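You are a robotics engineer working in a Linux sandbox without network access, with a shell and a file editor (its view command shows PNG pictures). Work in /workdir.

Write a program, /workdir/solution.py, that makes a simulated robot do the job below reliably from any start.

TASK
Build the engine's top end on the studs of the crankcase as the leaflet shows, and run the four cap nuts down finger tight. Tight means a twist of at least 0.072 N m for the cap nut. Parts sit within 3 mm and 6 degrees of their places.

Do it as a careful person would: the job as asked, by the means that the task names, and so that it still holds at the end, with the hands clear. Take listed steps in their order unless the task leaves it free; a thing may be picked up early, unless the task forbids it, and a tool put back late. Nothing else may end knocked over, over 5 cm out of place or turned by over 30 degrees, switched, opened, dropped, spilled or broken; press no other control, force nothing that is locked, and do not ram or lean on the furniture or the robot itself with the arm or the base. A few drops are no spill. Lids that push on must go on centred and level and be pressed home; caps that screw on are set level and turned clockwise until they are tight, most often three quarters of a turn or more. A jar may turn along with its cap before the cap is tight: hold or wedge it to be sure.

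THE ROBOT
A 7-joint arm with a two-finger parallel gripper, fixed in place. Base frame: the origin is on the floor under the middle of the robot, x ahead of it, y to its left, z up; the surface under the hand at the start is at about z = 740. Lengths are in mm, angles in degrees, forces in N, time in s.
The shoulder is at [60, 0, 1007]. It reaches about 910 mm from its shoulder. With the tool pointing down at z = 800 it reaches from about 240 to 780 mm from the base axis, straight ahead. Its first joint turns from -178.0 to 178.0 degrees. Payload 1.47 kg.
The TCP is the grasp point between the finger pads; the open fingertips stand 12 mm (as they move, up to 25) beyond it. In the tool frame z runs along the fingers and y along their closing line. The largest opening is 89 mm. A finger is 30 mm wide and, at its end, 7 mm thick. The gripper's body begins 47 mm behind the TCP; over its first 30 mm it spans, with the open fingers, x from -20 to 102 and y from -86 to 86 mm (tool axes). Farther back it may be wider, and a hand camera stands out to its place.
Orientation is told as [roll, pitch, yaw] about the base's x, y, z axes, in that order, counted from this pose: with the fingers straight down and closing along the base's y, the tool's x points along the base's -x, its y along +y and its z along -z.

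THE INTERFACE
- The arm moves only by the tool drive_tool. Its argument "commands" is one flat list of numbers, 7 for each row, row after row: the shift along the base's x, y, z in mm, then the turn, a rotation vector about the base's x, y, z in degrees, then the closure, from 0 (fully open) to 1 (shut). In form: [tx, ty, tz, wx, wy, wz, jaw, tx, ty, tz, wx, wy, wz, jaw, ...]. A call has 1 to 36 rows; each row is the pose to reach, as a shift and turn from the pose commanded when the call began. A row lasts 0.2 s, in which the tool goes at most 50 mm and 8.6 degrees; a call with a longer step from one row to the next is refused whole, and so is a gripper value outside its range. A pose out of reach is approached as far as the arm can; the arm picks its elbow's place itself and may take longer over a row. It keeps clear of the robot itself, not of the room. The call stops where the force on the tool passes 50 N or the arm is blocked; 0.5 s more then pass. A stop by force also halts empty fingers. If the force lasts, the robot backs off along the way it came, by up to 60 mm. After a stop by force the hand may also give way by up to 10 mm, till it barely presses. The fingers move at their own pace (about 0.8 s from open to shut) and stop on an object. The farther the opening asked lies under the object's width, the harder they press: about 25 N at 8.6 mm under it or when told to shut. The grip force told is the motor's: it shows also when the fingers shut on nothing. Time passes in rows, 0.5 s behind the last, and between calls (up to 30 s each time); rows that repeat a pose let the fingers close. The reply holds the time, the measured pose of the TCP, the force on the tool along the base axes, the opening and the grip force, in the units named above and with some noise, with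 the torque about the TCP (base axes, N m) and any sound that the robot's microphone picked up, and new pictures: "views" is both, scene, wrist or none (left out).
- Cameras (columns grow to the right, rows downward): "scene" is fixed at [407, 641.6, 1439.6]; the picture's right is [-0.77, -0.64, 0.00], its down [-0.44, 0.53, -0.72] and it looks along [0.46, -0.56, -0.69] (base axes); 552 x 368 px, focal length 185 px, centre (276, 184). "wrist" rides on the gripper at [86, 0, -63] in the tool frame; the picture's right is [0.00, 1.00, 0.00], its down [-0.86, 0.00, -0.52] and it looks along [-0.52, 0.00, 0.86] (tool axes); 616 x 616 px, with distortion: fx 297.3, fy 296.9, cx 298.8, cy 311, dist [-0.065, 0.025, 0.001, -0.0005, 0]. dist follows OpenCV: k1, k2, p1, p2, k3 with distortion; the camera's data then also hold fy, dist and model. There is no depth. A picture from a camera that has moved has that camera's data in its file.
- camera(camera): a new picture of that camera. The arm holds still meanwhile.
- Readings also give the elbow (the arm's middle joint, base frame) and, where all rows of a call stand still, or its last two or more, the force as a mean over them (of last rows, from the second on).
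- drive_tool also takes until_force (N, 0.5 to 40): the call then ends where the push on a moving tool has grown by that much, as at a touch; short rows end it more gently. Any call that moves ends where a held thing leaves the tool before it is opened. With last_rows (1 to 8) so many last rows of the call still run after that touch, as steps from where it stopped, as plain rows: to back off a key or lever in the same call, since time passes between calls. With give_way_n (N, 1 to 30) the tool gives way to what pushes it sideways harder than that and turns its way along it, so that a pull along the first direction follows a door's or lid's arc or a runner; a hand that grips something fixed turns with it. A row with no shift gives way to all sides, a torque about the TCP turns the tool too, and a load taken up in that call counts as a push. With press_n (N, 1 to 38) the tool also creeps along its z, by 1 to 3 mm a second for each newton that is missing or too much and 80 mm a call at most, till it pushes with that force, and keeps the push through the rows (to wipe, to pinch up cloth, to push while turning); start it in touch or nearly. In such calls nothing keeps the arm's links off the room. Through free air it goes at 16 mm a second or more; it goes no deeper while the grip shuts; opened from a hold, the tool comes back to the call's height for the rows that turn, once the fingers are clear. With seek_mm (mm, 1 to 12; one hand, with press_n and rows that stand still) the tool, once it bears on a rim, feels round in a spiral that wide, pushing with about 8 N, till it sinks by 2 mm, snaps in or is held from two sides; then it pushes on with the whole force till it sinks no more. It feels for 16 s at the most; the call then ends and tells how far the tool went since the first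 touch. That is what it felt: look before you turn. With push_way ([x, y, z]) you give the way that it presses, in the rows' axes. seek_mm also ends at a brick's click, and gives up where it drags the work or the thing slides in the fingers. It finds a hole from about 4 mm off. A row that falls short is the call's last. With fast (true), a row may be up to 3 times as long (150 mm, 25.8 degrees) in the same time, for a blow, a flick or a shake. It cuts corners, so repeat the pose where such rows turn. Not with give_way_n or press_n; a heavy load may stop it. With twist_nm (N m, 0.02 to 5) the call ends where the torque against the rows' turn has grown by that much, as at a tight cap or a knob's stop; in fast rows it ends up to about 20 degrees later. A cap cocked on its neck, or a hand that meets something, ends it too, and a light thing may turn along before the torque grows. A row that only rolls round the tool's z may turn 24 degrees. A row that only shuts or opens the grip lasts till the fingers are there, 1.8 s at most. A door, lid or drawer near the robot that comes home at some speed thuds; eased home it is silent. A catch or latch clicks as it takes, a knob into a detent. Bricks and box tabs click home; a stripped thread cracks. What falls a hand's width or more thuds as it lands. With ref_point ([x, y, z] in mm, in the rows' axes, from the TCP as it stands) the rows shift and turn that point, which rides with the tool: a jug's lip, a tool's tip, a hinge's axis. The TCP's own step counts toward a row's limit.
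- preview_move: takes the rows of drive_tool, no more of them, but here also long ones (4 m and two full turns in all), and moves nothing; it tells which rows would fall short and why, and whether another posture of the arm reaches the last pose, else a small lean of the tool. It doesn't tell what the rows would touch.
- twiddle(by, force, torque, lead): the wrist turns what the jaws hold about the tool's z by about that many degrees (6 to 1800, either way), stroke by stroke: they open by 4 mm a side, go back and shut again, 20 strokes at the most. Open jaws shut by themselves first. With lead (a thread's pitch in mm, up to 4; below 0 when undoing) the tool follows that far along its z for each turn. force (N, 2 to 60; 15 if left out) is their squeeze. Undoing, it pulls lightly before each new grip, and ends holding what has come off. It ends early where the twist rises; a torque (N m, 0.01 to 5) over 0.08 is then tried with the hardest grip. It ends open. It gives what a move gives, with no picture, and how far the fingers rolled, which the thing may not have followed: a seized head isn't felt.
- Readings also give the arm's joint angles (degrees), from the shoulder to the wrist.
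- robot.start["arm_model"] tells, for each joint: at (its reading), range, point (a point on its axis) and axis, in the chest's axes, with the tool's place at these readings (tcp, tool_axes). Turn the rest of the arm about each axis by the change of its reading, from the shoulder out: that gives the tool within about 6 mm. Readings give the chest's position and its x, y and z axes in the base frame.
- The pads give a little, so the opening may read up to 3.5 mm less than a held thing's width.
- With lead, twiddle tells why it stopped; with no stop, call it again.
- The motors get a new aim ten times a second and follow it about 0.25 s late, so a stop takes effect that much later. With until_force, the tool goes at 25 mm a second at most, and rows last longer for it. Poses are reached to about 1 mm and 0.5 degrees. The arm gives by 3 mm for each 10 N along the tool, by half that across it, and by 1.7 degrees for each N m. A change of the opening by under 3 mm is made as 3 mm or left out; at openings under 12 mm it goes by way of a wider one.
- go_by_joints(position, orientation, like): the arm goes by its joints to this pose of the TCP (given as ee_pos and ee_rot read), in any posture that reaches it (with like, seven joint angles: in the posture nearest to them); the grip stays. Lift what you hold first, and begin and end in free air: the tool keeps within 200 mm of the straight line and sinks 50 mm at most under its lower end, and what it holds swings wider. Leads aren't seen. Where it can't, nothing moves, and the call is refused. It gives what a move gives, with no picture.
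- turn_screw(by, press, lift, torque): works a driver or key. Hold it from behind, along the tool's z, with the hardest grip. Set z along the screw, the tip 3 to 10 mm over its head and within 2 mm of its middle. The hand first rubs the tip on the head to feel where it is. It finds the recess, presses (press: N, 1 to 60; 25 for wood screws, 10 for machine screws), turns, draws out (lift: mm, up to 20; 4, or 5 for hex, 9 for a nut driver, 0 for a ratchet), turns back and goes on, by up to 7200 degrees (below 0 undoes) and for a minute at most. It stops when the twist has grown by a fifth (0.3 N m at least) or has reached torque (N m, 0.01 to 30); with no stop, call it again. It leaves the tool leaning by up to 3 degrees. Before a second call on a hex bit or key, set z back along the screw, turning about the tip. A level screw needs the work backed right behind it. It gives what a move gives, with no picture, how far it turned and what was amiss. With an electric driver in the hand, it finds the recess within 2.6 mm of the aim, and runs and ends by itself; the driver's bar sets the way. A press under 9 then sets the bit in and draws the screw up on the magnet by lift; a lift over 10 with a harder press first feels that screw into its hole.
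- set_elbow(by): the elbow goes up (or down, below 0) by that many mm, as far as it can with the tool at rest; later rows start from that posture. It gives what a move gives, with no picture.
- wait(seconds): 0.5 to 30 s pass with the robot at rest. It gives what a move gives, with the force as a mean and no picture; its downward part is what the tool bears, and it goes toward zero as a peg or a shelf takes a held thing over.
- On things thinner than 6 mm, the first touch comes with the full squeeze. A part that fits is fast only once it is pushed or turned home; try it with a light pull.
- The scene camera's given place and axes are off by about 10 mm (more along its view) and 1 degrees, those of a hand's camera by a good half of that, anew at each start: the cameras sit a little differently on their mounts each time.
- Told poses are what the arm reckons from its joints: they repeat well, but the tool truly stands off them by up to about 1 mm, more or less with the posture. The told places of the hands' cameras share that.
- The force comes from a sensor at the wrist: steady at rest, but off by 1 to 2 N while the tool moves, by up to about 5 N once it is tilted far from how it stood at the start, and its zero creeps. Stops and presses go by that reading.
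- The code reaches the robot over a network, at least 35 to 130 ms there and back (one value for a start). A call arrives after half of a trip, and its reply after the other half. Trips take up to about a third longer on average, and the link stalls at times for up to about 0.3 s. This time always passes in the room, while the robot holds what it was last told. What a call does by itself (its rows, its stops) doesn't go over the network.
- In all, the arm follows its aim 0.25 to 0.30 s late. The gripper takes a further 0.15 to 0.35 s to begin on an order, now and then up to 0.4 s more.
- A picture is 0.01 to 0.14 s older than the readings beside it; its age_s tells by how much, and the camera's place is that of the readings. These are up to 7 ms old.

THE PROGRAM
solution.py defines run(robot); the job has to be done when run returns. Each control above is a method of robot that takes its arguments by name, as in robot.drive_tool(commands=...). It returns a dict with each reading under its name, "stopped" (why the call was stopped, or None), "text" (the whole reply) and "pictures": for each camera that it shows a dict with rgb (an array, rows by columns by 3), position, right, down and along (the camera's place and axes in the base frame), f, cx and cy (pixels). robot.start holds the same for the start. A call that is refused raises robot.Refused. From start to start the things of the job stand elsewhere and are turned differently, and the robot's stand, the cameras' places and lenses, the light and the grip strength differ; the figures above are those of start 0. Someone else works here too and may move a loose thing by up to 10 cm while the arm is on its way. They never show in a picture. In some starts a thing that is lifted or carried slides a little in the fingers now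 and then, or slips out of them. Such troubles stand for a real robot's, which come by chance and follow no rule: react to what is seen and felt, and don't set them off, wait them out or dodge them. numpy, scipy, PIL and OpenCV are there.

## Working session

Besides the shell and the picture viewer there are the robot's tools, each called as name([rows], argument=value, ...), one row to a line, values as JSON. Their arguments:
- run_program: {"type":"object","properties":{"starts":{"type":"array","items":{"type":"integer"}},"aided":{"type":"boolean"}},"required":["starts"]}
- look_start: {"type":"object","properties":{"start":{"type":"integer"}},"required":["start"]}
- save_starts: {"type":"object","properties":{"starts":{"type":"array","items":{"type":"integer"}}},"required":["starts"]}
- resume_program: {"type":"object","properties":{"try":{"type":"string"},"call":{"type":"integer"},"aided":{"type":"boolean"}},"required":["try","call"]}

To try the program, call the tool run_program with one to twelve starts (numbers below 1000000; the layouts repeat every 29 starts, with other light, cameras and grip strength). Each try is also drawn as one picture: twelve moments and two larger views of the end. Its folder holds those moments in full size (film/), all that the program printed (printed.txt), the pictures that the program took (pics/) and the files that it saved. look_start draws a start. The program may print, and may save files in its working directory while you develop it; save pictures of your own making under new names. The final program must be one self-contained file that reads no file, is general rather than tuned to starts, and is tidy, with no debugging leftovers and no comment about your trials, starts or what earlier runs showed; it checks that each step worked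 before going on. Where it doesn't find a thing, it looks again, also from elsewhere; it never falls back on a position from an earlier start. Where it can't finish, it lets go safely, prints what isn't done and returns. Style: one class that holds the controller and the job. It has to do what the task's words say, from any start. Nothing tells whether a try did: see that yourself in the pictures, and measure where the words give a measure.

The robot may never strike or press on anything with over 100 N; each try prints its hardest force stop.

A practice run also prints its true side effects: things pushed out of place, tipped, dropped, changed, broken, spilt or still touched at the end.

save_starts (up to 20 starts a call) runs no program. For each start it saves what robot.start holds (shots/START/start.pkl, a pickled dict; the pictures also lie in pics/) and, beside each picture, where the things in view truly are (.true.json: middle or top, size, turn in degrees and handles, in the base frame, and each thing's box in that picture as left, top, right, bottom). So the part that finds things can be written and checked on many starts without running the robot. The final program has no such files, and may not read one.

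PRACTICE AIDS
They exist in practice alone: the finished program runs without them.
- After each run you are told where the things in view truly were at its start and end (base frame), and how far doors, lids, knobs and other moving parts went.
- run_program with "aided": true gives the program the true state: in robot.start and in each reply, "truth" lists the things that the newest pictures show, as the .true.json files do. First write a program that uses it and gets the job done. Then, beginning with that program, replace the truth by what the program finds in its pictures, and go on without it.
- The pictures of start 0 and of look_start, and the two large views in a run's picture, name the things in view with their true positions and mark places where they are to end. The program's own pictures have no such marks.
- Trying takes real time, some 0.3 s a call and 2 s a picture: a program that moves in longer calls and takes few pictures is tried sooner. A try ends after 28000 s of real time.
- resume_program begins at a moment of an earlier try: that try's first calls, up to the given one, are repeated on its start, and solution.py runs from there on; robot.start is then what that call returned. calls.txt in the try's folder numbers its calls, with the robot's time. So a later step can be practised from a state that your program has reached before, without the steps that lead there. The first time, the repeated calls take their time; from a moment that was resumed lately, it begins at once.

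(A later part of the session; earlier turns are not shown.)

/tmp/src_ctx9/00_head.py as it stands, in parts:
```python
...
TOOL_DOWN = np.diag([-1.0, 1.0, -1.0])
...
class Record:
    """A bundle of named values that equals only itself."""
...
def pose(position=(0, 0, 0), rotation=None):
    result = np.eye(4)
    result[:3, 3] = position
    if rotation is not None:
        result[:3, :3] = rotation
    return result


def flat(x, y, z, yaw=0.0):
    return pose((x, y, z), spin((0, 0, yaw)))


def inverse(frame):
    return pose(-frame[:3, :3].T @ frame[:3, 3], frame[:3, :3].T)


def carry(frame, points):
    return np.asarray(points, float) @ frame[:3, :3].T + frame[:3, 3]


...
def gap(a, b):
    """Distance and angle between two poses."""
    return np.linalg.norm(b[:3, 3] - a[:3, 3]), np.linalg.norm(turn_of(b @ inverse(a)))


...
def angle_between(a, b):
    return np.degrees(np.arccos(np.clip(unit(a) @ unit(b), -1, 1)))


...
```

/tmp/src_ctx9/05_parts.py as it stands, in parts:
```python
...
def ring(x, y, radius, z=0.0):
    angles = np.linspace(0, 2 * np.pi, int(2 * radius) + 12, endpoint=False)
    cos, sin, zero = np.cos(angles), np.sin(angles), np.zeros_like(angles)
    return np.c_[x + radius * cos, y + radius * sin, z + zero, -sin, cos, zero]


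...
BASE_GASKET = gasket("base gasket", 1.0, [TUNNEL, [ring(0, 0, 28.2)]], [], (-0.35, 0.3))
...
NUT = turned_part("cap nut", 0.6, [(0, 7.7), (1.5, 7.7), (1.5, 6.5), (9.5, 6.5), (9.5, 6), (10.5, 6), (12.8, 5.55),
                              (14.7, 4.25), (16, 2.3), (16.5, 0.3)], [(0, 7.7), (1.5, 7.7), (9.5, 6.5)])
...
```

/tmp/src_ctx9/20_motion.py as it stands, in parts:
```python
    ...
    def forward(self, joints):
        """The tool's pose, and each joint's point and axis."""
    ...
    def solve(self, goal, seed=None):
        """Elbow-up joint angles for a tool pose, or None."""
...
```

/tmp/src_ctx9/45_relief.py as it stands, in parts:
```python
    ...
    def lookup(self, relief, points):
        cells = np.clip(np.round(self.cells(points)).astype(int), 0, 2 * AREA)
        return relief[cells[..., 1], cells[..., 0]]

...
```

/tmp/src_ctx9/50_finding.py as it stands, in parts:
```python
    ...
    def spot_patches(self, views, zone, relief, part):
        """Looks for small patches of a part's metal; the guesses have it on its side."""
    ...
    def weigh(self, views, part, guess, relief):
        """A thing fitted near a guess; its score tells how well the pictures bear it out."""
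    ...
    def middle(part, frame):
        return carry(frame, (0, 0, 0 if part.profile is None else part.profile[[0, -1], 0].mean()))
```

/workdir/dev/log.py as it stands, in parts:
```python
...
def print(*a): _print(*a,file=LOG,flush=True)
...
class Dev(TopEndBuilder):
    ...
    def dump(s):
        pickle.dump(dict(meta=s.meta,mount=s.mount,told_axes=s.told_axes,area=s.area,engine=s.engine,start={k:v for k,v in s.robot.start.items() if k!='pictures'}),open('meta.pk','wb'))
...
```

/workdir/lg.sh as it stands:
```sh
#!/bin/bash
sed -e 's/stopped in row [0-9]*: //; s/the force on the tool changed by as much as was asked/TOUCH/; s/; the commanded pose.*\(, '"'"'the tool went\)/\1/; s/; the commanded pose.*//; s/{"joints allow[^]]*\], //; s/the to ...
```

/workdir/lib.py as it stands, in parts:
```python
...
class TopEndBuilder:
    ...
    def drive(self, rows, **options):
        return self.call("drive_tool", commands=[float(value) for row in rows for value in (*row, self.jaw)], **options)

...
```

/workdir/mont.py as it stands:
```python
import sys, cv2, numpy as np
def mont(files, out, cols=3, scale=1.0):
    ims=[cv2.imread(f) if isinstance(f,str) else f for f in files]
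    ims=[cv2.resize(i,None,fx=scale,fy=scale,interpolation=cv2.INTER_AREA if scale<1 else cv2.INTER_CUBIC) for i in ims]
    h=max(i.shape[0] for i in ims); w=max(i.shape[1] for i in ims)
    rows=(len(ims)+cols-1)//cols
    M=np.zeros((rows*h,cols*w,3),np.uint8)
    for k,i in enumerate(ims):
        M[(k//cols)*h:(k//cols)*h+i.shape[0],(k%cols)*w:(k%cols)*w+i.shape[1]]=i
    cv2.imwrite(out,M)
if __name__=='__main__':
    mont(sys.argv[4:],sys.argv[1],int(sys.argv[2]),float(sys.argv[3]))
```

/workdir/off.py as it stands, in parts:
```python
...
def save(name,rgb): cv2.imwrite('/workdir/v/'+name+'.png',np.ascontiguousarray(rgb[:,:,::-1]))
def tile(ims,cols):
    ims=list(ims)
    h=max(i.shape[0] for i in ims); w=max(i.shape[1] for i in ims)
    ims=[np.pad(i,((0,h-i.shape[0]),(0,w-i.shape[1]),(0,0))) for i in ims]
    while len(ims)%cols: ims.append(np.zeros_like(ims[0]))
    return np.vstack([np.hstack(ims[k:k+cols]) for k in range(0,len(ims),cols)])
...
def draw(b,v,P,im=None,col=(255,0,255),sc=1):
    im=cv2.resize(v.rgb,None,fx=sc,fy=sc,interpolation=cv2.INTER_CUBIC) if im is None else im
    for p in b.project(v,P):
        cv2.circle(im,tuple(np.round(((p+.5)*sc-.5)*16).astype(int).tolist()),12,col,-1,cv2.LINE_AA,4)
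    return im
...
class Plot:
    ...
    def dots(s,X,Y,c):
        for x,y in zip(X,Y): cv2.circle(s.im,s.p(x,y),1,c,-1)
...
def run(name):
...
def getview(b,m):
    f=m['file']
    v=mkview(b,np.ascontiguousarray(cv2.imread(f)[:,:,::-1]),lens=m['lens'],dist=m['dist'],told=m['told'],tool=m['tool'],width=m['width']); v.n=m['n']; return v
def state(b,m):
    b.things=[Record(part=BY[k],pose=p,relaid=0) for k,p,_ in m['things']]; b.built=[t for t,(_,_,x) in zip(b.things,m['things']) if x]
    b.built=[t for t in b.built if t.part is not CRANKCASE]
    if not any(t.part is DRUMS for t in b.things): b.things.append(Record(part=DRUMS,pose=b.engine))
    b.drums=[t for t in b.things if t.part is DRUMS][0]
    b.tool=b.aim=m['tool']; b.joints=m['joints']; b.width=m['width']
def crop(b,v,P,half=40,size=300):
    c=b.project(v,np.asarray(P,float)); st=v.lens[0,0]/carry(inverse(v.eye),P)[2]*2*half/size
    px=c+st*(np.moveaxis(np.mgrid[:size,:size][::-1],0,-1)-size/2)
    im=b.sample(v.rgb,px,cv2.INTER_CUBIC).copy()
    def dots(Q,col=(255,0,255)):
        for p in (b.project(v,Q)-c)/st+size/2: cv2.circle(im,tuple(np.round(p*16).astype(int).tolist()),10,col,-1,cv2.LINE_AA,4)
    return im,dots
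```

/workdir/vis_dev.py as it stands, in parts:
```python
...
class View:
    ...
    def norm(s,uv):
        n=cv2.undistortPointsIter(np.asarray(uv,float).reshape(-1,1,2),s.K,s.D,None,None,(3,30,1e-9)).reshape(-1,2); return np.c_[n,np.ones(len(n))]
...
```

```bash
cd /workdir && cat > /tmp/b2.py <<'EOF'
import sys; sys.path.insert(0,'/workdir')
from off import *
import re
np.set_printoptions(precision=0,suppress=True,linewidth=200)
b=run('042_start106'); rows=[]
for d in sorted(glob.glob('/workdir/runs/04[12]_*')):
    last=None
    for l in open(d+'/moves.txt'):
        m=re.match(r"(\d+) (\w+) (\d+) .* t ([\d.]+) (\[.*?\]) (\[.*?\]) F .* q (\[.*\])",l)
        if not m: continue
        p,r,q=map(eval,m.groups()[4:]); T=pose(p,Rotation.from_euler('xyz',r,degrees=True).as_matrix()@TOOL_DOWN)
        if last is not None and max(np.divide(gap(T,last),(20,5)))<1: continue
        last=T; s=b.solve(T)
        if s is None: continue
        rows.append((d[-3:],int(m[1]),p[2],np.array(q),s,np.linalg.norm(b.forward(s)[1][3]-b.forward(np.array(q))[1][3]),np.linalg.norm((T[:3,3]-b.shoulder)[:2])))
pickle.dump(rows,open('/tmp/post.pk','wb'))
R=[r for r in rows if r[2]<900]; print(len(rows),len(R))
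print('low poses with elbow off >60')
seen=set()
for r in R:
    if r[5]>60 and (r[0],r[1]//12) not in seen: seen.add((r[0],r[1]//12)); print(r[0],r[1],'z%.0f r%.0f'%(r[2],r[6]),r[3],r[4],'%.0f'%r[5])
print('q6 bins');
for lo,hi in ((-90,12),(12,20),(20,25),(25,30),(30,40),(40,60),(60,180)):
    x=[r[5] for r in R if lo<=r[4][5]<hi]; print(lo,hi,len(x),np.percentile(x,[50,90,100]) if x else '')
print('q5 bins');
for lo,hi in ((0,20),(20,35),(35,45),(45,55),(55,65),(65,180)):
    x=[r[5] for r in R if lo<=abs(r[4][4])<hi]; print(lo,hi,len(x),np.percentile(x,[50,90,100]) if x else '')
EOF
python3 /tmp/b2.py
```

```text
10305 3698
low poses with elbow off >60
t59 135 z886 r585 [ -25.   36.   49.   93.  -28.   64. -105.] [  13.   27.    0.   95.    1.   59. -124.] 97
t59 230 z871 r333 [  58.  -23.  -40.  152.  -18.   48. -102.] [  19.  -18.    0.  152.    2.   46. -117.] 75
t59 559 z869 r581 [-19.  30.  35.  98. -21.  56.  24.] [10. 26. -0. 99. -0. 54. 11.] 65
t59 598 z882 r630 [ 14.  40. -35.  81.  23.  66.  66.] [-10.  35.  -0.  82.  -1.  63.  80.] 67
t64 93 z884 r557 [-46.  27.  38. 101. -20.  59. -22.] [-13.  22.  -0. 102.  -1.  57. -35.] 65
t64 357 z772 r378 [-38.  22.  46. 140. -72.  65. 155.] [  7.  15.  -0. 141. -62.  53. 150.] 74
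t64 635 z886 r553 [ -58.   31.   53.  102.  -27.   61. -131.] [ -14.   21.    0.  103.    1.   57. -150.] 98
t64 760 z886 r553 [ -52.   28.   44.  102.  -21.   60. -135.] [ -14.   21.    0.  103.    1.   57. -150.] 77
t64 847 z884 r237 [-22. -46. -18. 167. -16.  59. 107.] [-39. -44.   0. 167.  -2.  57.  95.] 65
t64 854 z895 r235 [-18. -46.  17. 170. -26.  61. 111.] [ -1. -43.   0. 169. -37.  68. 120.] 66
t65 496 z884 r573 [  -0.   32.   45.   97.  -24.   62. -128.] [  36.   25.    0.   98.    1.   59. -144.] 84
t67 130 z895 r628 [111.  37. -36.  94. -24.  51.  97.] [ 83.  32.  -0.  92. -47.  60. 109.] 72
t67 378 z886 r601 [  51.   38.   44.   88.  -27.   66. -124.] [  84.   30.    0.   89.    1.   61. -141.] 88
t67 586 z898 r674 [ 50.  53. -43.  60.  32.  77.  58.] [27. 46. -0. 61. -1. 72. 73.] 69
t67 630 z894 r556 [  52.   32.   56.  101.  -30.   63. -102.] [  99.   20.   -0.  103.   -0.   57. -121.] 105
t70 94 z894 r252 [  49.  -46.  -29.  163.  -24.   61. -111.] [  20.  -41.   -0.  164.    0.   57. -131.] 112
t70 130 z869 r312 [  68.  -29.  -44.  155.  -25.   51. -135.] [  25.  -22.   -0.  156.    1.   47. -155.] 103
t70 136 z872 r330 [ 12. -21.  34. 156. -33.  46. -66.] [ 47. -17.  -0. 155. -45.  53. -57.] 60
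t70 400 z889 r582 [ -56.   37.   52.   93.  -30.   66. -132.] [ -16.   26.    0.   95.    1.   60. -151.] 103
t70 440 z867 r532 [ -11.   28.   51.  109.  -25.   56. -114.] [  34.   19.    0.  110.    1.   52. -131.] 90
t70 444 z892 r532 [ -12.   25.   52.  108.  -22.   59. -115.] [  34.   17.    0.  108.    1.   56. -131.] 84
t70 516 z879 r647 [ -43.   48.   42.   72.  -31.   72. -121.] [ -17.   41.    0.   73.    1.   67. -137.] 79
t70 727 z871 r576 [ -59.   36.   48.   96.  -28.   62. -138.] [ -21.   26.    0.   97.    1.   57. -156.] 96
t71 87 z870 r666 [  28.   57.   50.   63.  -40.   78. -137.] [  55.   46.    0.   66.    0.   70. -156.] 89
t71 294 z893 r588 [  5.  30.  34.  94. -19.  62. -45.] [ 33.  26.   0.  94.  -0.  59. -57.] 61
t71 460 z867 r662 [  43.   55.   49.   66.  -39.   76. -135.] [  71.   45.    0.   68.    0.   68. -153.] 90
t71 586 z870 r590 [ 32.  34.  39.  95. -23.  59. -61.] [ 64.  28.   0.  96.   2.  56. -76.] 77
t71 962 z895 r474 [  43.   63.   52.   59.  -10.  119. -129.] [  69.   52.    0.   59.   19.  121. -151.] 89
t73 44 z895 r671 [  29.   52.   40.   60.  -30.   78. -116.] [  50.   46.    0.   61.    1.   73. -129.] 63
t74 216 z876 r296 [ 65. -30. -30. 157. -19.  52. -12.] [ 36. -27.   0. 158.   0.  50. -27.] 77
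t74 459 z874 r578 [  -2.   33.   41.   96.  -23.   61. -131.] [  31.   26.    0.   97.    0.   57. -147.] 79
t74 496 z884 r598 [ 18.  34. -35.  91.  20.  62.  68.] [-10.  29.  -0.  92.  -2.  59.  81.] 66
t74 723 z874 r593 [ -0.  36.  40.  92. -25.  63. -12.] [ 31.  29.  -0.  93.  -0.  59. -27.] 78
t76 99 z895 r676 [ 26.  35. -43. 107.  -7.  13.  48.] [-12.  28.  -0. 103. -57.  24.  81.] 98
t76 135 z870 r328 [  63.  -22.  -37.  152.  -16.   49. -125.] [  27.  -18.    0.  153.    1.   47. -139.] 69
t76 514 z886 r579 [  -6.   35.   47.   94.  -27.   64. -135.] [  31.   26.    0.   96.    1.   59. -152.] 90
t77 182 z870 r609 [ 39.  33.  57. 122.  37.   6. -83.] [  90.   21.    0.  117.   79.   27. -109.] 119
t77 193 z797 r610 [ 41.  47.  55. 121.  32.  -3. -88.] [  90.   30.    0.  114.   93.   26. -124.] 157
102 170 z770 r441 [  47.   28.  -31.  120.   47.   62. -150.] [  18.   24.    0.  122.   33.   54. -142.] 61
102 538 z884 r549 [  30.   28.   46.  104.  -22.   60. -140.] [  70.   20.    0.  104.    0.   56. -155.] 79
102 544 z896 r587 [109.  62. -51.  58.   4.  96. 116.] [ 85.  53.  -0.  56. -33. 102. 133.] 80
102 916 z896 r668 [  36.   41.   39.   83.  -35.   56. -141.] [  65.   34.   -0.   85.   -5.   49. -158.] 79
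105 176 z894 r672 [ 25.  36. -46. 117. -25. -12.  53.] [ -17.   27.   -0.  105. -100.   10.  108.] 108
105 182 z769 r672 [ 24.  57. -44. 113. -15. -25.  56.] [ -14.   42.   -1.   98. -130.   14.  141.] 145
105 192 z878 r692 [ 21.  40. -42. 112. -22. -12.  50.] [-17.  32.  -0. 100. -99.  10. 107.] 106
106 251 z896 r675 [ 95.  47. -60. 107. -59.  11. 114.] [ 48.  30.  -0. 104. -95.  41. 125.] 145
106 252 z871 r676 [ 94.  51. -61. 106. -59.   9. 118.] [ 48.  33.  -0. 104. -97.  41. 128.] 155
106 265 z894 r717 [  17.   60.   48.   52.  -48.   77. -125.] [  38.   51.   -0.   55.   -6.   67. -140.] 67
106 298 z895 r719 [   8.   51.   54.   96.   48.   16. -105.] [  46.   38.    0.   92.   89.   42. -119.] 128
106 346 z871 r702 [   3.   65.   72.  107.   42.  -19. -103.] [  54.   34.    0.  100.  116.   27. -133.] 210
t87 53 z877 r529 [ 74.  39. -35.  85.  -1.  82. 132.] [ 48.  34.  -0.  85. -20.  85. 144.] 68
t87 509 z870 r627 [  11.   47.   49.   80.  -35.   70. -114.] [  44.   36.    0.   82.    1.   63. -134.] 102
t88 674 z873 r543 [ -74.   26.   40.  106.  -19.   56. -116.] [ -39.   20.    0.  107.    1.   54. -129.] 68
t89 339 z876 r656 [ 66.  46.  35.  72. -26.  69.  27.] [88. 41. -0. 73. -0. 65. 14.] 65
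t89 526 z900 r699 [116.  37. -39. 102. -34.  12.  72.] [ 84.  31.  -0.  98. -69.  26.  92.] 83
t89 984 z895 r793 [  66.   54.   33.   68.  -55.   35. -138.] [  87.   49.   -0.   72.  -16.   25. -156.] 67
t89 1167 z808 r449 [  79.   32.   39.  142. -107.   92.   68.] [119.  25.  -0. 141. -98.  74.  71.] 95
t89 1177 z896 r470 [ 12.  57.  95. 120. -59.  77.  -2.] [ 89.   4.   0. 125.   1.  50. -43.] 259
t89 1276 z881 r486 [ 30.  17.  58. 120. -16.  52. -94.] [  85.    9.    0.  121.    1.   51. -107.] 66
t89 1379 z800 r452 [ 92.  41.  28. 110. -68.  96. 157.] [116.  37.  -0. 112. -57.  83. 152.] 71
t89 1381 z776 r452 [ 93.  45.  26. 109. -69.  95. 159.] [116.  41.  -0. 110. -57.  82. 154.] 72
t90 89 z891 r277 [ 14. -38. -29. 160. -21.  57.   1.] [-15. -34.   0. 160.  -1.  54. -15.] 92
t90 179 z879 r501 [  2.  19.  50. 116. -18.  55. -11.] [ 48.  13.  -0. 116.  -0.  53. -23.] 64
t90 180 z883 r497 [ -15.   31.   72.  116.  -33.   60. -116.] [  49.   11.    0.  117.    1.   52. -140.] 130
t91 461 z874 r592 [  -8.   39.   47.   91.  -30.   65. -133.] [  28.   29.    0.   93.    1.   59. -151.] 97
t91 500 z886 r656 [  4.  49. -43.  70.  31.  72.  52.] [-22.  41.  -0.  72.  -1.  67.  68.] 79
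t91 657 z877 r603 [  -8.   42.   50.   88.  -33.   66. -106.] [  29.   31.    0.   90.    1.   60. -126.] 105
t92 270 z875 r674 [ 46.  55.  40.  60. -33.  77. -21.] [ 67.  48.  -0.  61.  -0.  72. -35.] 66
t92 320 z896 r669 [ 24.  34.  42. 115. -11.  -2. -23.] [ 68.  26.   0. 107.  76.  13. -90.] 114
t92 914 z885 r616 [ 61.  51. -50.  72.  29.  80.  50.] [30. 40. -0. 72. -7. 76. 69.] 96
t92 924 z797 r560 [ 75.  60. -63.  92.  32.  67.  98.] [ 29.  38.  -0.  93. -23.  64. 132.] 174
t95 284 z872 r504 [ -8.  19.  46. 116. -16.  53.  14.] [ 35.  14.   0. 116.   1.  52.   2.] 62
t95 453 z873 r602 [ -2.  38.  41.  89. -27.  64. -18.] [ 29.  31.  -0.  90.  -0.  60. -33.] 82
t95 458 z899 r596 [ -15.   46.   63.   87.  -41.   74. -126.] [  30.   28.    0.   90.    1.   63. -151.] 134
t95 498 z887 r631 [ -3.  39. -32.  81.  21.  65.  53.] [-26.  35.  -0.  81.  -1.  63.  65.] 60
t95 605 z793 r552 [ 12.  27. -29. 119.  33.  28. 140.] [-16.  24.   0. 121.   8.  24. 157.] 62
t95 616 z794 r552 [ 13.  27. -29. 119.  33.  29. 140.] [-16.  24.   0. 121.   8.  24. 157.] 62
t98 141 z890 r345 [  40.  -22.  -39.  148.  -17.   52. -122.] [  -0.  -17.    0.  148.    1.   50. -136.] 73
t98 191 z876 r323 [  36.  -28.  -44.  152.  -24.   52. -107.] [  -8.  -21.    0.  153.    1.   48. -126.] 101
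t98 280 z896 r638 [-76.  48.  49.  73. -36.  76. -44.] [-45.  38.  -0.  75.  -1.  69. -62.] 94
t98 319 z878 r593 [-27.  32. -35.  94.  20.  59.  22.] [-55.  28.  -0.  95.  -1.  57.  35.] 66
t98 368 z893 r662 [-31.  52. -48.  65.  37.  77. 120.] [-58.  43.   0.  67.   0.  70. 137.] 83
t98 430 z891 r403 [ -81.   26.  -48.  118.   57.  100. -154.] [-124.   18.    0.  120.   46.   88. -146.] 81
t98 432 z881 r402 [ -82.   27.  -47.  118.   57.   99. -155.] [-123.   19.    0.  120.   46.   87. -147.] 82
t98 617 z876 r535 [-61.  25.  46. 108. -20.  56. -97.] [ -21.   18.    0.  109.    1.   53. -111.] 74
t98 657 z886 r639 [-42.  42. -35.  78.  23.  67.  56.] [-66.  37.  -0.  78.  -1.  64.  69.] 66
t98 750 z878 r332 [ 34. -24. -38. 151. -18.  50. -99.] [  -5.  -19.    0.  152.    1.   48. -114.] 77
t98 845 z872 r352 [-107.  -36.   46.  164.   76.   41.   88.] [-60. -26.  -0. 167.  50.  19. 105.] 132
t98 897 z899 r348 [-22. -54. -69. 171. -59.  18.  -6.] [-62. -35.  -0. 170.  65.  22. -90.] 201
t98 904 z774 r348 [  40.  -27. -130.  172.  -32.  -31.  -36.] [ -64.   -1.   -0.  161.  122.   25. -152.] 157
t98 912 z848 r348 [-10. -32. -87. 169. -73.  -6.   2.] [ -61.  -21.   -0.  167.   93.   19. -118.] 157
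q6 bins
-90 12 7 [106. 121. 126.]
12 20 58 [ 11. 132. 200.]
20 25 55 [  8.  86. 217.]
25 30 112 [  8.  51. 210.]
30 40 443 [ 7. 30. 50.]
40 60 1918 [  8.  33. 259.]
60 180 1105 [  9.  37. 177.]
q5 bins
0 20 2971 [  9.  34. 259.]
20 35 306 [  8.  31. 177.]
35 45 122 [ 8. 28. 66.]
45 55 61 [  6.  60. 132.]
55 65 50 [11. 60. 98.]
65 180 188 [  6. 129. 217.]
```

```bash
cd /workdir; cat > /tmp/tr.py <<'EOF'
import sys; sys.path.insert(0,'/workdir')
from off import *
np.set_printoptions(precision=0,suppress=True,linewidth=200)
b=run(sys.argv[1]); seen=[]
for m in b.M:
    for t in m['truth']:
        if sys.argv[2] in t['name']:
            c=np.array(t['centre'])
            if not any(np.linalg.norm(c-s)<3 for s in seen):
                seen.append(c); print(m['n'],m['tag'],t['name'],c,'area',carry(inverse(b.area),c),'tilt',t.get('tilt'),'yaw',t.get('yaw'),'held' if m['held'] else '')
EOF
python3 /tmp/tr.py 042_start98 "cap nut"; grep -n "sound" runs/042_start98/moves.txt | head; ./lg.sh runs/042_start98/log.txt | grep -v -E "inspect|fitted|lowered" | cut -c1-130 | awk '/== cap nut/{exit} 1' | grep -i -E "nut|thud|sound|stock"
```

```text
1 survey cap nut [399. -47. 748.] area [-248. -165.    8.] tilt 0 yaw -100.0 
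1 survey cap nut [ 555. -181.  762.] area [-264.   40.   22.] tilt 0 yaw 134.0 
1 survey cap nut [ 244. -303.  748.] area [ 43. -94.   8.] tilt 0 yaw -138.0 
1 survey cap nut [511. -92. 762.] area [-295.  -54.   22.] tilt 0 yaw 95.0 
651 sits cap nut [ 222. -516.  748.] area [209.  41.   8.] tilt 0 yaw -45.0 
722 inspect cap nut [ 339. -377. 1024.] area [ 28.  25. 284.] tilt 0 yaw -104.0 held
743 sits cap nut [ 339. -378.  993.] area [ 28.  26. 253.] tilt 0 yaw -102.0 
759 confirm cap nut [ 179. -310.    6.] area [  93. -135. -734.] tilt 101 yaw -125.0 
781 locate cap nut [ 120. -396.  748.] area [ 196. -116.    8.] tilt 0 yaw -29.0 
806 inspect cap nut [ 340. -301. 1026.] area [-27. -28. 286.] tilt 0 yaw -89.0 held
826 sits cap nut [ 340. -301.  993.] area [-27. -28. 253.] tilt 0 yaw -102.0 
919 scan cap nut [ 192. -348.  748.] area [111. -99.   8.] tilt 0 yaw 33.0 
1013 locate cap nut [ 131. -408.  748.] area [ 197. -100.    8.] tilt 0 yaw 89.0 
1034 inspect cap nut [ 301. -339. 1023.] area [ 28. -28. 283.] tilt 0 yaw 30.0 held
1054 sits cap nut [ 300. -340.  993.] area [ 29. -28. 253.] tilt 0 yaw 9.0 
  96 stock bk0.99 rk0.78 bl0.98 hd0.94 cr0.95 bt0.90 ft0.89 ct0.90 ct0.63 ct0.81 ct0.81 ct0.78 ct0.68 dl0.67 dl0.48 dl0.50 dl0.45
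 380 stock bk0.95 rk0.85 bl0.85 hd0.89 cr0.91 bt0.91 ft0.86 ct0.91 ct0.59 ct0.76 ct0.77 ct0.69 ct0.67 dl0.65 dl0.54
 714 stock bk0.97 rk0.71 hd0.93 cr0.86 ft0.88 ct0.89 ct0.65 ct0.85 ct0.81 ct0.82 ct0.79 dl0.59
 837   locate cap nut [-297, -56, 20] r460 moved 4.6 e [ 1.9  1.5 10.7] tilt 0/180
 837   take cap nut lean -0 roll 0 open 28 cost 17.5 PARK 
the cap nut has left the fingers; trying again
 936 stock bk0.87 rk0.79 hd0.93 cr0.94 ft0.89 ct0.91 ct0.66 ct0.79 ct0.75 ct0.71
1166   locate cap nut [-265, 39, 14] r527 moved 0.8 e [ 1.  -0.2 -0.7] tilt 0/0
1166   take cap nut lean -0 roll 0 open 26 cost 7.0 PARK 
1212   parked cap nut [208, 40, 0] r540
```

```bash
cd /workdir && ./lg.sh runs/042_start98/log.txt | awk '$1>=800 && $1<=940 || /^ *#4[0-9][0-9]/' | cut -c1-150 | head -30; grep -E "^(41[0-9]|42[0-9]|43[0-5]) " runs/042_start98/moves.txt | sed -e "s/drive_tool/dt/; s/{'position.*}/GBJ/" | cut -c1-150; cat > /tmp/b3.py <<'EOF'
import sys; sys.path.insert(0,'/workdir')
from off import *
b=run('042_start98'); ims=[]
P=np.array([511,-92,762.])
for m in b.M:
    if 400<m['n']<430 and m['tag'] in('locate','confirm') and m['info'][0]=='cap nut':
        v=getview(b,m); im,dots=crop(b,v,P,30,330); dots(carry(m['info'][1],NUT.lines[:,:3])); ims.append(im); print(m['n'],m['tag'],m['info'][1][:3,2:].T.round(1),[t for t in m['truth'] if t['name']=='cap nut'][-1])
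save('a',tile(ims,4))
EOF
python3 /tmp/b3.py
```

```text
 800   lowered to +0.1 [ 0.  -0.4 -0.4]
 821   fitted 0.95 [0. 0. 1.] tilt 0.0
 821   examined True e [1.3 0.7 0. ] tilt 1/0
 821 == fire ring gasket #401 real 968
 830   locate fire ring gasket [-239, -48, 14] r437 moved 0.2 e [-0.1  0.6 -0.7] tilt 0/0 yaw -0.5
 837   locate cap nut [-297, -56, 20] r460 moved 4.6 e [ 1.9  1.5 10.7] tilt 0/180
 837   take cap nut lean -0 roll 0 open 28 cost 17.5 PARK 
 854   confirm 0.78 [-4.8 -0.5  7.5] e [ 1.9  1.5 10.7] tilt 0/180
 863   held w13.7
      #431 drive z856.4 F[-1.2, 0.2, -0.2] w0.0 the held thing left the tool
 936 stock bk0.87 rk0.79 hd0.93 cr0.94 ft0.89 ct0.91 ct0.66 ct0.79 ct0.75 ct0.71
      #485 drive z932.8 F[-1.0, -0.3, -0.5] w73.9 TOUCH
410 dt 13 {} t 836.6 [499.5, -110.7, 893.1] [-0.1, 1.2, 60.4] F [-0.2, -0.1, 0.1] w 18.8 0.0 q [-11.4, 2.3, -2.3, 127.1, -1.3, 50.8, 106.8]
411 dt 1 {'views': 'wrist'} t 837.4 [500.2, -110.4, 892.8] [-0.1, 1.2, 60.4] F [0.01, -0.12, -0.03] w 18.8 0.0 q [-11.4, 2.5, -2.3, 127.0, -1.4, 50.9,
412 dt 1 {} t 841.8 [500.1, -110.4, 892.8] [-0.1, 1.2, 60.4] F [0.06, -0.13, 0.0] w 28.9 0.2 q [-11.4, 2.5, -2.3, 127.0, -1.4, 50.9, 106.8]
413 dt 2 {} t 842.8 [500.1, -110.4, 892.8] [-0.1, 1.2, 60.4] F [0.08, -0.13, 0.02] w 28.9 0.0 q [-11.4, 2.5, -2.3, 127.0, -1.4, 50.9, 106.8]
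414 dt 15 {} t 846.6 [516.7, -91.4, 905.0] [0.1, 0.1, 165.1] F [0.4, -0.4, -0.3] w 28.9 0.1 q [-12.1, 3.3, 0.9, 123.8, -0.1, 52.8, 3.7]
415 dt 1 {} t 847.4 [517.0, -90.7, 880.9] [0.1, 0.1, 165.0] F [-0.1, -0.6, -0.2] w 28.9 0.1 q [-12.0, 5.5, 0.8, 125.5, -0.2, 48.9, 4.0]
416 dt 3 {'until_force': 7} t 851.0 [516.6, -91.1, 805.5] [0.1, 0.1, 165.0] F [-0.3, -0.5, -0.2] w 28.9 0.0 q [-16.1, 13.9, 4.8, 129.1, -2.0, 36.9, 5.
417 dt 1 {} t 851.9 [516.5, -90.9, 805.4] [0.1, 0.1, 165.0] F [-0.3, -0.44, -0.29] w 28.9 0.0 q [-16.0, 13.9, 4.8, 129.2, -2.0, 36.9, 5.2]
418 dt 1 {} t 852.7 [517.5, -91.0, 805.6] [0.1, 0.1, 165.0] F [-0.2, -0.1, -0.2] w 28.9 0.1 q [-16.0, 14.0, 4.8, 128.9, -2.0, 37.0, 5.3]
419 dt 1 {'views': 'wrist'} t 853.6 [517.5, -91.0, 805.7] [0.1, 0.2, 165.0] F [-0.21, -0.02, -0.24] w 28.9 0.0 q [-16.0, 14.0, 4.8, 129.0, -2.0, 37.0,
420 dt 6 {'until_force': 6} t 855.5 [517.3, -91.3, 780.5] [0.1, 0.1, 165.0] F [-0.1, -0.1, -0.5] w 28.9 0.1 q [-15.8, 17.3, 4.4, 129.5, -2.6, 33.2, 5.
421 dt 1 {} t 856.3 [517.3, -91.3, 780.5] [0.1, 0.2, 165.0] F [-0.16, -0.18, -0.44] w 28.9 0.1 q [-15.8, 17.3, 4.5, 129.5, -2.6, 33.1, 5.6]
422 dt 1 {} t 857.6 [517.2, -91.0, 780.6] [-0.1, 0.1, 165.0] F [-0.23, -0.13, -0.25] w 13.7 27.6 q [-15.9, 17.3, 4.6, 129.5, -2.3, 33.2, 5.3]
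423 dt 2 {} t 858.6 [517.2, -91.0, 780.5] [-0.1, 0.1, 165.0] F [-0.35, -0.19, -0.27] w 13.7 28.0 q [-15.9, 17.3, 4.6, 129.5, -2.3, 33.2, 5.3]
424 dt 6 {'until_force': 20} t 860.5 [517.0, -90.7, 805.4] [-0.1, 0.1, 165.0] F [-0.4, -0.4, -0.8] w 13.7 27.7 q [-16.0, 13.9, 4.8, 129.1, -1.7, 36.9,
425 dt 4 {} t 862.0 [517.8, -90.5, 830.9] [-0.1, 0.1, 165.0] F [-0.4, -0.2, -0.6] w 13.7 27.7 q [-16.1, 10.9, 4.9, 128.1, -1.2, 41.0, 4.6]
426 dt 2 {} t 863.0 [517.1, -90.8, 880.0] [-0.1, 0.1, 165.0] F [-0.1, -0.3, -0.4] w 13.7 28.1 q [-16.1, 5.6, 4.8, 125.5, -0.5, 48.8, 4.0]
427 dt 9 {} t 865.7 [517.5, -91.1, 1104.8] [-0.1, 0.0, 165.1] F [-0.6, -0.7, -0.6] w 13.7 27.5 q [-15.5, -1.9, 4.1, 96.4, 0.3, 85.5, 3.5]
428 dt 22 {} t 870.8 [80.5, -402.4, 1081.6] [-20.4, 49.9, 168.4] F [-0.9, 0.1, -0.8] w 13.7 27.7 q [-67.0, 4.1, -47.0, 104.5, 43.5, 107.5, -112.7]
429 dt 3 {} t 872.0 [4.5, -399.0, 1092.2] [-0.3, 60.0, -180.0] F [-1.3, 0.4, -0.5] w 13.7 28.2 q [-75.7, 6.0, -53.0, 105.3, 50.1, 111.8, -129.1]
430 dt 8 {} t 874.2 [4.8, -398.9, 891.3] [-0.4, 60.0, 179.9] F [-1.1, -0.1, -0.7] w 13.7 27.5 q [-81.0, 25.8, -47.6, 117.7, 56.9, 100.2, -153.9]
431 dt 4 {'until_force': 7} t 876.1 [5.3, -398.9, 856.4] [-0.5, 60.0, 179.9] F [-1.2, 0.2, -0.2] w 0.0 22.8 q [-82.7, 30.5, -45.4, 117.9, 59.1, 98.7, 
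432 dt 4 {} t 877.6 [5.6, -398.7, 881.1] [-0.4, 59.9, 179.9] F [-1.0, 0.3, -0.7] w 0.0 22.0 q [-81.7, 26.8, -46.7, 118.0, 57.3, 99.4, -155.0]
433 dt 7 {} t 879.8 [5.1, -398.4, 1056.3] [-0.4, 59.9, 179.9] F [-1.1, 0.2, -0.6] w 0.0 22.2 q [-77.7, 7.4, -50.7, 109.3, 49.7, 108.5, -133.1]
434 dt 20 {} t 884.4 [439.1, -104.1, 1053.5] [0.1, 21.2, -126.9] F [-0.4, 0.5, 0.1] w 0.0 22.7 q [-30.2, -21.2, 2.7, 126.7, 23.0, 72.2, -87.3]
435 dt 1 {} t 885.2 [438.3, -104.4, 1029.3] [0.1, 21.2, -126.8] F [-0.1, -0.1, -0.1] w 0.0 22.6 q [-29.8, -20.8, 2.6, 130.2, 23.5, 68.5, -88.8]
409 locate [[  0.    0.    1. ]
 [510.8 -90.5 755. ]] {'name': 'cap nut', 'centre': [511.0, -92.0, 762.0], 'size': [16.0, 16.0, 17.0], 'yaw': 95.0, 'tilt': 0, 'foot_top_z': [753.0, 770.0]}
411 locate [[  0.    0.    1. ]
 [510.8 -90.5 755. ]] {'name': 'cap nut', 'centre': [511.0, -92.0, 762.0], 'size': [16.0, 16.0, 17.0], 'yaw': 95.0, 'tilt': 0, 'foot_top_z': [753.0, 770.0]}
419 confirm [[  0.    0.   -1. ]
 [511.3 -89.5 759.5]] {'name': 'cap nut', 'centre': [511.0, -92.0, 762.0], 'size': [16.0, 16.0, 17.0], 'yaw': 95.0, 'tilt': 0, 'foot_top_z': [753.0, 770.0]}
```

View /workdir/v/a.png

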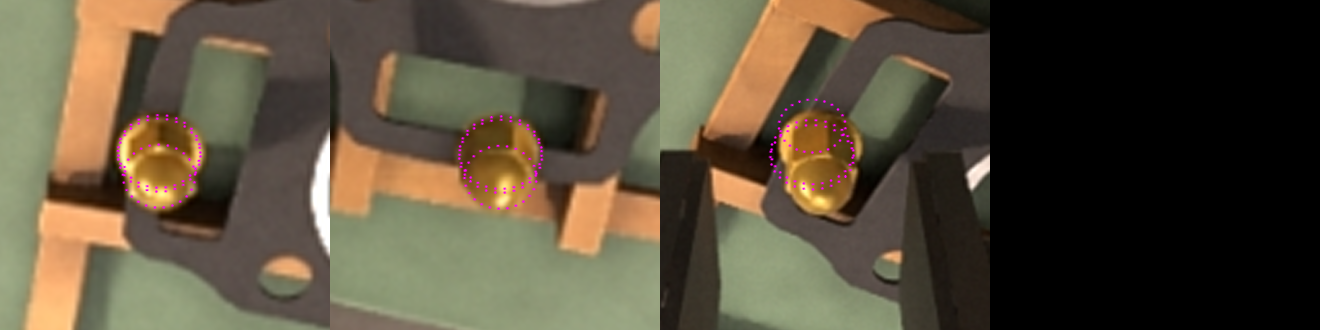

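```bash
cd /workdir && cat > /tmp/b4.py <<'EOF'
import sys; sys.path.insert(0,'/workdir')
from off import *
np.set_printoptions(precision=1,suppress=True,linewidth=200)
b=run('042_start98'); M=[m for m in b.M if m['n'] in(409,411)]; state(b,M[1]); V=[getview(b,m) for m in M]
P=np.array([511,-92,762.]); print([v.eye[:3,3]-P for v in V], angle_between(*[v.eye[:3,3]-P for v in V]))
t=[t for t in b.things if t.part is NUT and gap(t.pose,M[0]['info'][1])[0]<1][0]
relief=b.relief([t]); mid=b.middle(NUT,t.pose); zone=Record(frame=flat(*mid[:2],740),half=[41.5]*2)
for pr,g in b.spot_patches(V,zone,relief,NUT):
    x=b.weigh(V,NUT,g,relief); print('%.2f'%pr,b.middle(NUT,g),'->',b.middle(NUT,x.pose),x.pose[:3,2],'%.2f'%x.score, b.lookup(relief,b.middle(NUT,g)+ring(0,0,4)[::3,:3]))
x=b.weigh(V,NUT,t.pose,relief); print(b.middle(NUT,x.pose),x.pose[:3,2],x.score)
EOF
python3 /tmp/b4.py; ./lg.sh runs/042_start90/log.txt | awk '/== base gasket/{f=1} f' | cut -c1-140 | head -44
```

```text
[array([ 92.9, -51.8, 196.1]), array([-52.9, -91.9, 195.9])] 39.658001029966805
0.50 [511.3 -88.  747. ] -> [511.3 -89.5 751.2] [ 0.  0. -1.] 0.70 [754.5 740.  754.5 754.5 754.5 754.5 754.5]
0.11 [ 539.3 -106.   747. ] -> [ 539.8 -113.3  748.2] [ 0.  0. -1.] 0.09 [747.  747.  753.1 753.1 740.  740.  740. ]
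0.55 [511.3 -92.  759. ] -> [510.8 -91.  763. ] [0. 0. 1.] 0.81 [754.5 754.5 754.5 754.5 740.  740.  754.5]
0.54 [511.3 -90.  761.5] -> [510.8 -90.8 762.7] [0. 0. 1.] 0.81 [754.5 754.5 754.5 754.5 754.5 754.5 754.5]
[510.8 -90.8 762.8] [0. 0. 1.] 0.8079535243300314
 277 == base gasket #129 real 447
 286   locate base gasket [-237, -123, 13] r520 moved 0.2 e [-0.3 -0.6  0.5] tilt 0/0 yaw 0.5
 293   locate cap nut [-278, -150, 19] r534 moved 6.3 e [-0.3  0.  11. ] tilt 0/180
 293   take cap nut lean -0 roll 0 open 28 cost 17.0 PARK 
 307   confirm 0.73 [-8.5  3.  -0.2] e [-0.3  0.  11. ] tilt 0/180
the cap nut has been moved; trying again
 372 stock bk0.97 rk0.75 bl0.94 hd0.88 cr0.90 bt0.87 ft0.83 ct0.91 ct0.70 ct0.87 ct0.83 ct0.78 ct0.79 dl0.67 dl0.60
 412   locate base gasket [-237, -123, 13] r519 moved 0.4 e [-0.4 -0.2  0.2] tilt 0/1 yaw 0.5
 424   locate cap nut [-278, -150, 14] r534 moved 0.8 e [ 0.1 -0.3  0.1] tilt 0/0
 424   take cap nut lean -0 roll 0 open 26 cost 7.0 PARK 
 437   confirm 0.81 [ 0.5 -0.2  0. ] e [ 0.1 -0.3  0.1] tilt 0/0
 447   held w12.0
 467   parked cap nut [-304, -192, 0] r532
 474   locate base gasket [-237, -123, 13] r520 moved 0.4 e [-0.3 -0.6  0.2] tilt 0/0 yaw 0.5
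 474   take base gasket lean 35 roll 0 open 84 cost 3.5 seat 
 486   confirm 0.70 [0.3 0.  0.1] e [-0.3 -0.6  0.2] tilt 0/0 yaw 0.5
 495   held w74.0
 502   inspect [-4.5  0.1  0.1] [-3.6  2.7 -1.3] e [-4.3  1.  -1.9] tilt 2/4 yaw -3.1
      #239 drive z1011.5 F[0.2, 0.2, -0.3] w74.0 TOUCH
      #240 drive z985.2 F[0.1, 0.3, -0.1] w70.8 the held thing left the tool, 'went': [0.4, 0.5, -24.8], 'stopped in row 3': 'the held thing
the base gasket has left the fingers; trying again
 576 stock bk0.97 rk0.79 bl0.88 hd0.92 cr0.87 ft0.88 ct0.89 ct0.63 ct0.87 ct0.84 ct0.79 ct0.74 dl0.74 dl0.56
 612   fitted 0.54 [ 0.1 -0.2 -1. ] tilt 1.2
 612   examined True e [-7.6  8.1 39.5] tilt 47/0 yaw 11.0
 626   fitted 0.54 [-0.1 -0.1 -1. ] tilt 0.8
 626   examined True e [-7.6  8.1 39.5] tilt 47/0 yaw 11.0
 626 == barrel #282 real 759
 636   locate barrel [312, -131, 77] r373 moved 0.1 e [ 0.5  0.9 -0.6] tilt 0/1 yaw 0.0
 636   take barrel lean -0 roll -1 open 37 cost 3.7 seat 
 648   confirm 0.99 [0.1 0.1 0. ] e [ 0.5  0.9 -0.6] tilt 0/1 yaw 0.0
 658   held w25.6
 670   inspect [0.1 0.5 1.4] [ 0.5 -0.3 -0.1] e [-0.2  0.3 -0.5] tilt 1/1 yaw -0.3
      #311 drive z989.0 F[0.1, 0.4, -5.6] w25.6 TOUCH
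      #312 drive z988.5 F[0.4, 0.3, -5.4] w25.6 TOUCH
      #313 drive z988.6 F[-0.1, 0.2, -4.5] w25.6 TOUCH
 683   lowered to +39.5 [-0.1  0.2 -4.5]
 692   fitted 0.89 [-0.7  0.9 74.3] tilt 1.6
 692   examined False e [-0.1  0.1 74. ] tilt 2/0 yaw -0.0
the barrel has stuck over its seat; trying again
 692   SHAKE
      #334 drive z986.5 F[0.3, 0.3, 0.4] w25.6 TOUCH
 731   fitted 0.90 [-0.7  0.4 73.8] tilt 1.6
 731   examined False e [-0.1  0.1 73. ] tilt 2/0 yaw -0.0
the barrel has stuck over its seat; trying again
```

```bash
cd /workdir && cat > /tmp/b5.py <<'EOF'
import sys; sys.path.insert(0,'/workdir')
from off import *
b=run('042_start90'); ims=[]
for m in b.M:
    if 228<m['n']<283 and m['tag'] in('inspect','sits'):
        v=getview(b,m); print(m['n'],m['tag'],[(t['centre'],t['tilt'],t['yaw']) for t in m['truth'] if t['name']=='base gasket'])
        if m['tag']=='inspect':
            im=draw(b,v,carry(m['tool']@m['held'][1],BASE_GASKET.lines[:,:3])); ims.append(cv2.resize(im,(430,430),interpolation=cv2.INTER_AREA))
        else: im,dots=crop(b,v,carry(b.engine,(-10,0,20)),90,430); ims.append(im)
save('a',tile(ims[:6],3))
EOF
python3 /tmp/b5.py; grep -E "^(22[5-9]|23[0-9]|24[0-2]) " runs/042_start90/moves.txt | sed -e "s/drive_tool/dt/; s/{'position.*}/GBJ/; s/ q .*//" | cut -c1-170
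```

```text
235 inspect [([530.0, 163.0, 1017.0], 2, -90.0)]
270 sits [([538.0, 170.0, 880.0], 47, -79.0)]
274 sits [([538.0, 170.0, 880.0], 47, -79.0)]
278 sits [([538.0, 170.0, 880.0], 47, -79.0)]
282 sits [([538.0, 170.0, 880.0], 47, -79.0)]
225 dt 1 {'views': 'wrist'} t 485.6 [405.9, 412.8, 796.1] [0.4, -35.2, -91.8] F [-0.06, 0.46, -0.29] w 83.6 0.1
226 dt 6 {'until_force': 6} t 487.5 [406.1, 412.6, 771.4] [0.3, -35.2, -91.8] F [0.0, 0.3, -0.1] w 84.0 0.0
227 dt 1 {} t 488.4 [406.1, 412.6, 771.5] [0.4, -35.2, -91.8] F [0.02, 0.29, -0.15] w 83.6 0.1
228 dt 1 {} t 489.9 [406.2, 412.6, 771.6] [0.3, -35.2, -91.8] F [0.02, 0.29, -0.11] w 74.0 18.2
229 dt 2 {} t 490.9 [406.2, 412.6, 771.6] [0.3, -35.2, -91.8] F [0.04, 0.25, -0.06] w 74.0 18.2
230 dt 6 {'until_force': 20} t 492.8 [406.3, 412.6, 796.2] [0.4, -35.2, -91.8] F [0.0, 0.3, -0.3] w 74.0 18.5
231 dt 4 {} t 494.3 [405.9, 412.6, 821.5] [0.4, -35.2, -91.8] F [0.3, 0.5, -0.4] w 74.0 18.7
232 dt 2 {} t 495.4 [405.9, 412.2, 871.1] [0.3, -35.2, -91.8] F [0.0, 0.3, -0.5] w 74.0 18.7
233 dt 7 {} t 497.7 [402.2, 407.7, 1046.3] [0.4, -35.2, -91.8] F [0.0, 0.4, 0.0] w 74.0 18.3
234 dt 11 {} t 500.6 [529.7, 174.2, 1034.6] [-0.1, -34.8, -90.0] F [0.3, 0.4, -0.4] w 74.0 18.1
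235 dt 1 {'views': 'wrist'} t 501.5 [529.6, 174.6, 1034.5] [-0.1, -34.9, -90.0] F [0.23, 0.44, -0.34] w 74.0 18.9
236 dt 1 {} t 502.5 [532.0, 179.3, 1055.4] [-3.0, -37.7, -91.3] F [-0.1, 0.5, 0.0] w 74.0 18.3
237 dt 1 {} t 503.4 [531.5, 178.9, 1031.1] [-2.9, -37.7, -91.3] F [0.1, 0.6, -0.5] w 74.0 18.7
238 dt 2 {} t 504.4 [531.6, 178.7, 1016.7] [-3.0, -37.8, -91.3] F [0.2, 0.3, -0.2] w 74.0 18.3
239 dt 15 {'until_force': 5} t 506.2 [531.4, 178.7, 1011.5] [-3.0, -37.8, -91.3] F [0.2, 0.2, -0.3] w 74.0 18.5
240 dt 3 {'press_n': 9, 'seek_mm': 3, 'push_way': [0, 0, -1]} t 513.9 [532.1, 178.9, 985.2] [-10.0, -38.0, -86.8] F [0.44, 0.13, 5.67] w 70.8 0.1
241 dt 4 {} t 515.5 [531.6, 179.0, 1009.8] [-10.0, -37.9, -86.8] F [0.1, 0.2, -0.2] w 70.8 0.0
242 dt 2 {} t 516.5 [531.7, 179.3, 1059.1] [-10.1, -37.9, -86.7] F [0.3, 0.3, -0.7] w 70.8 0.1
```

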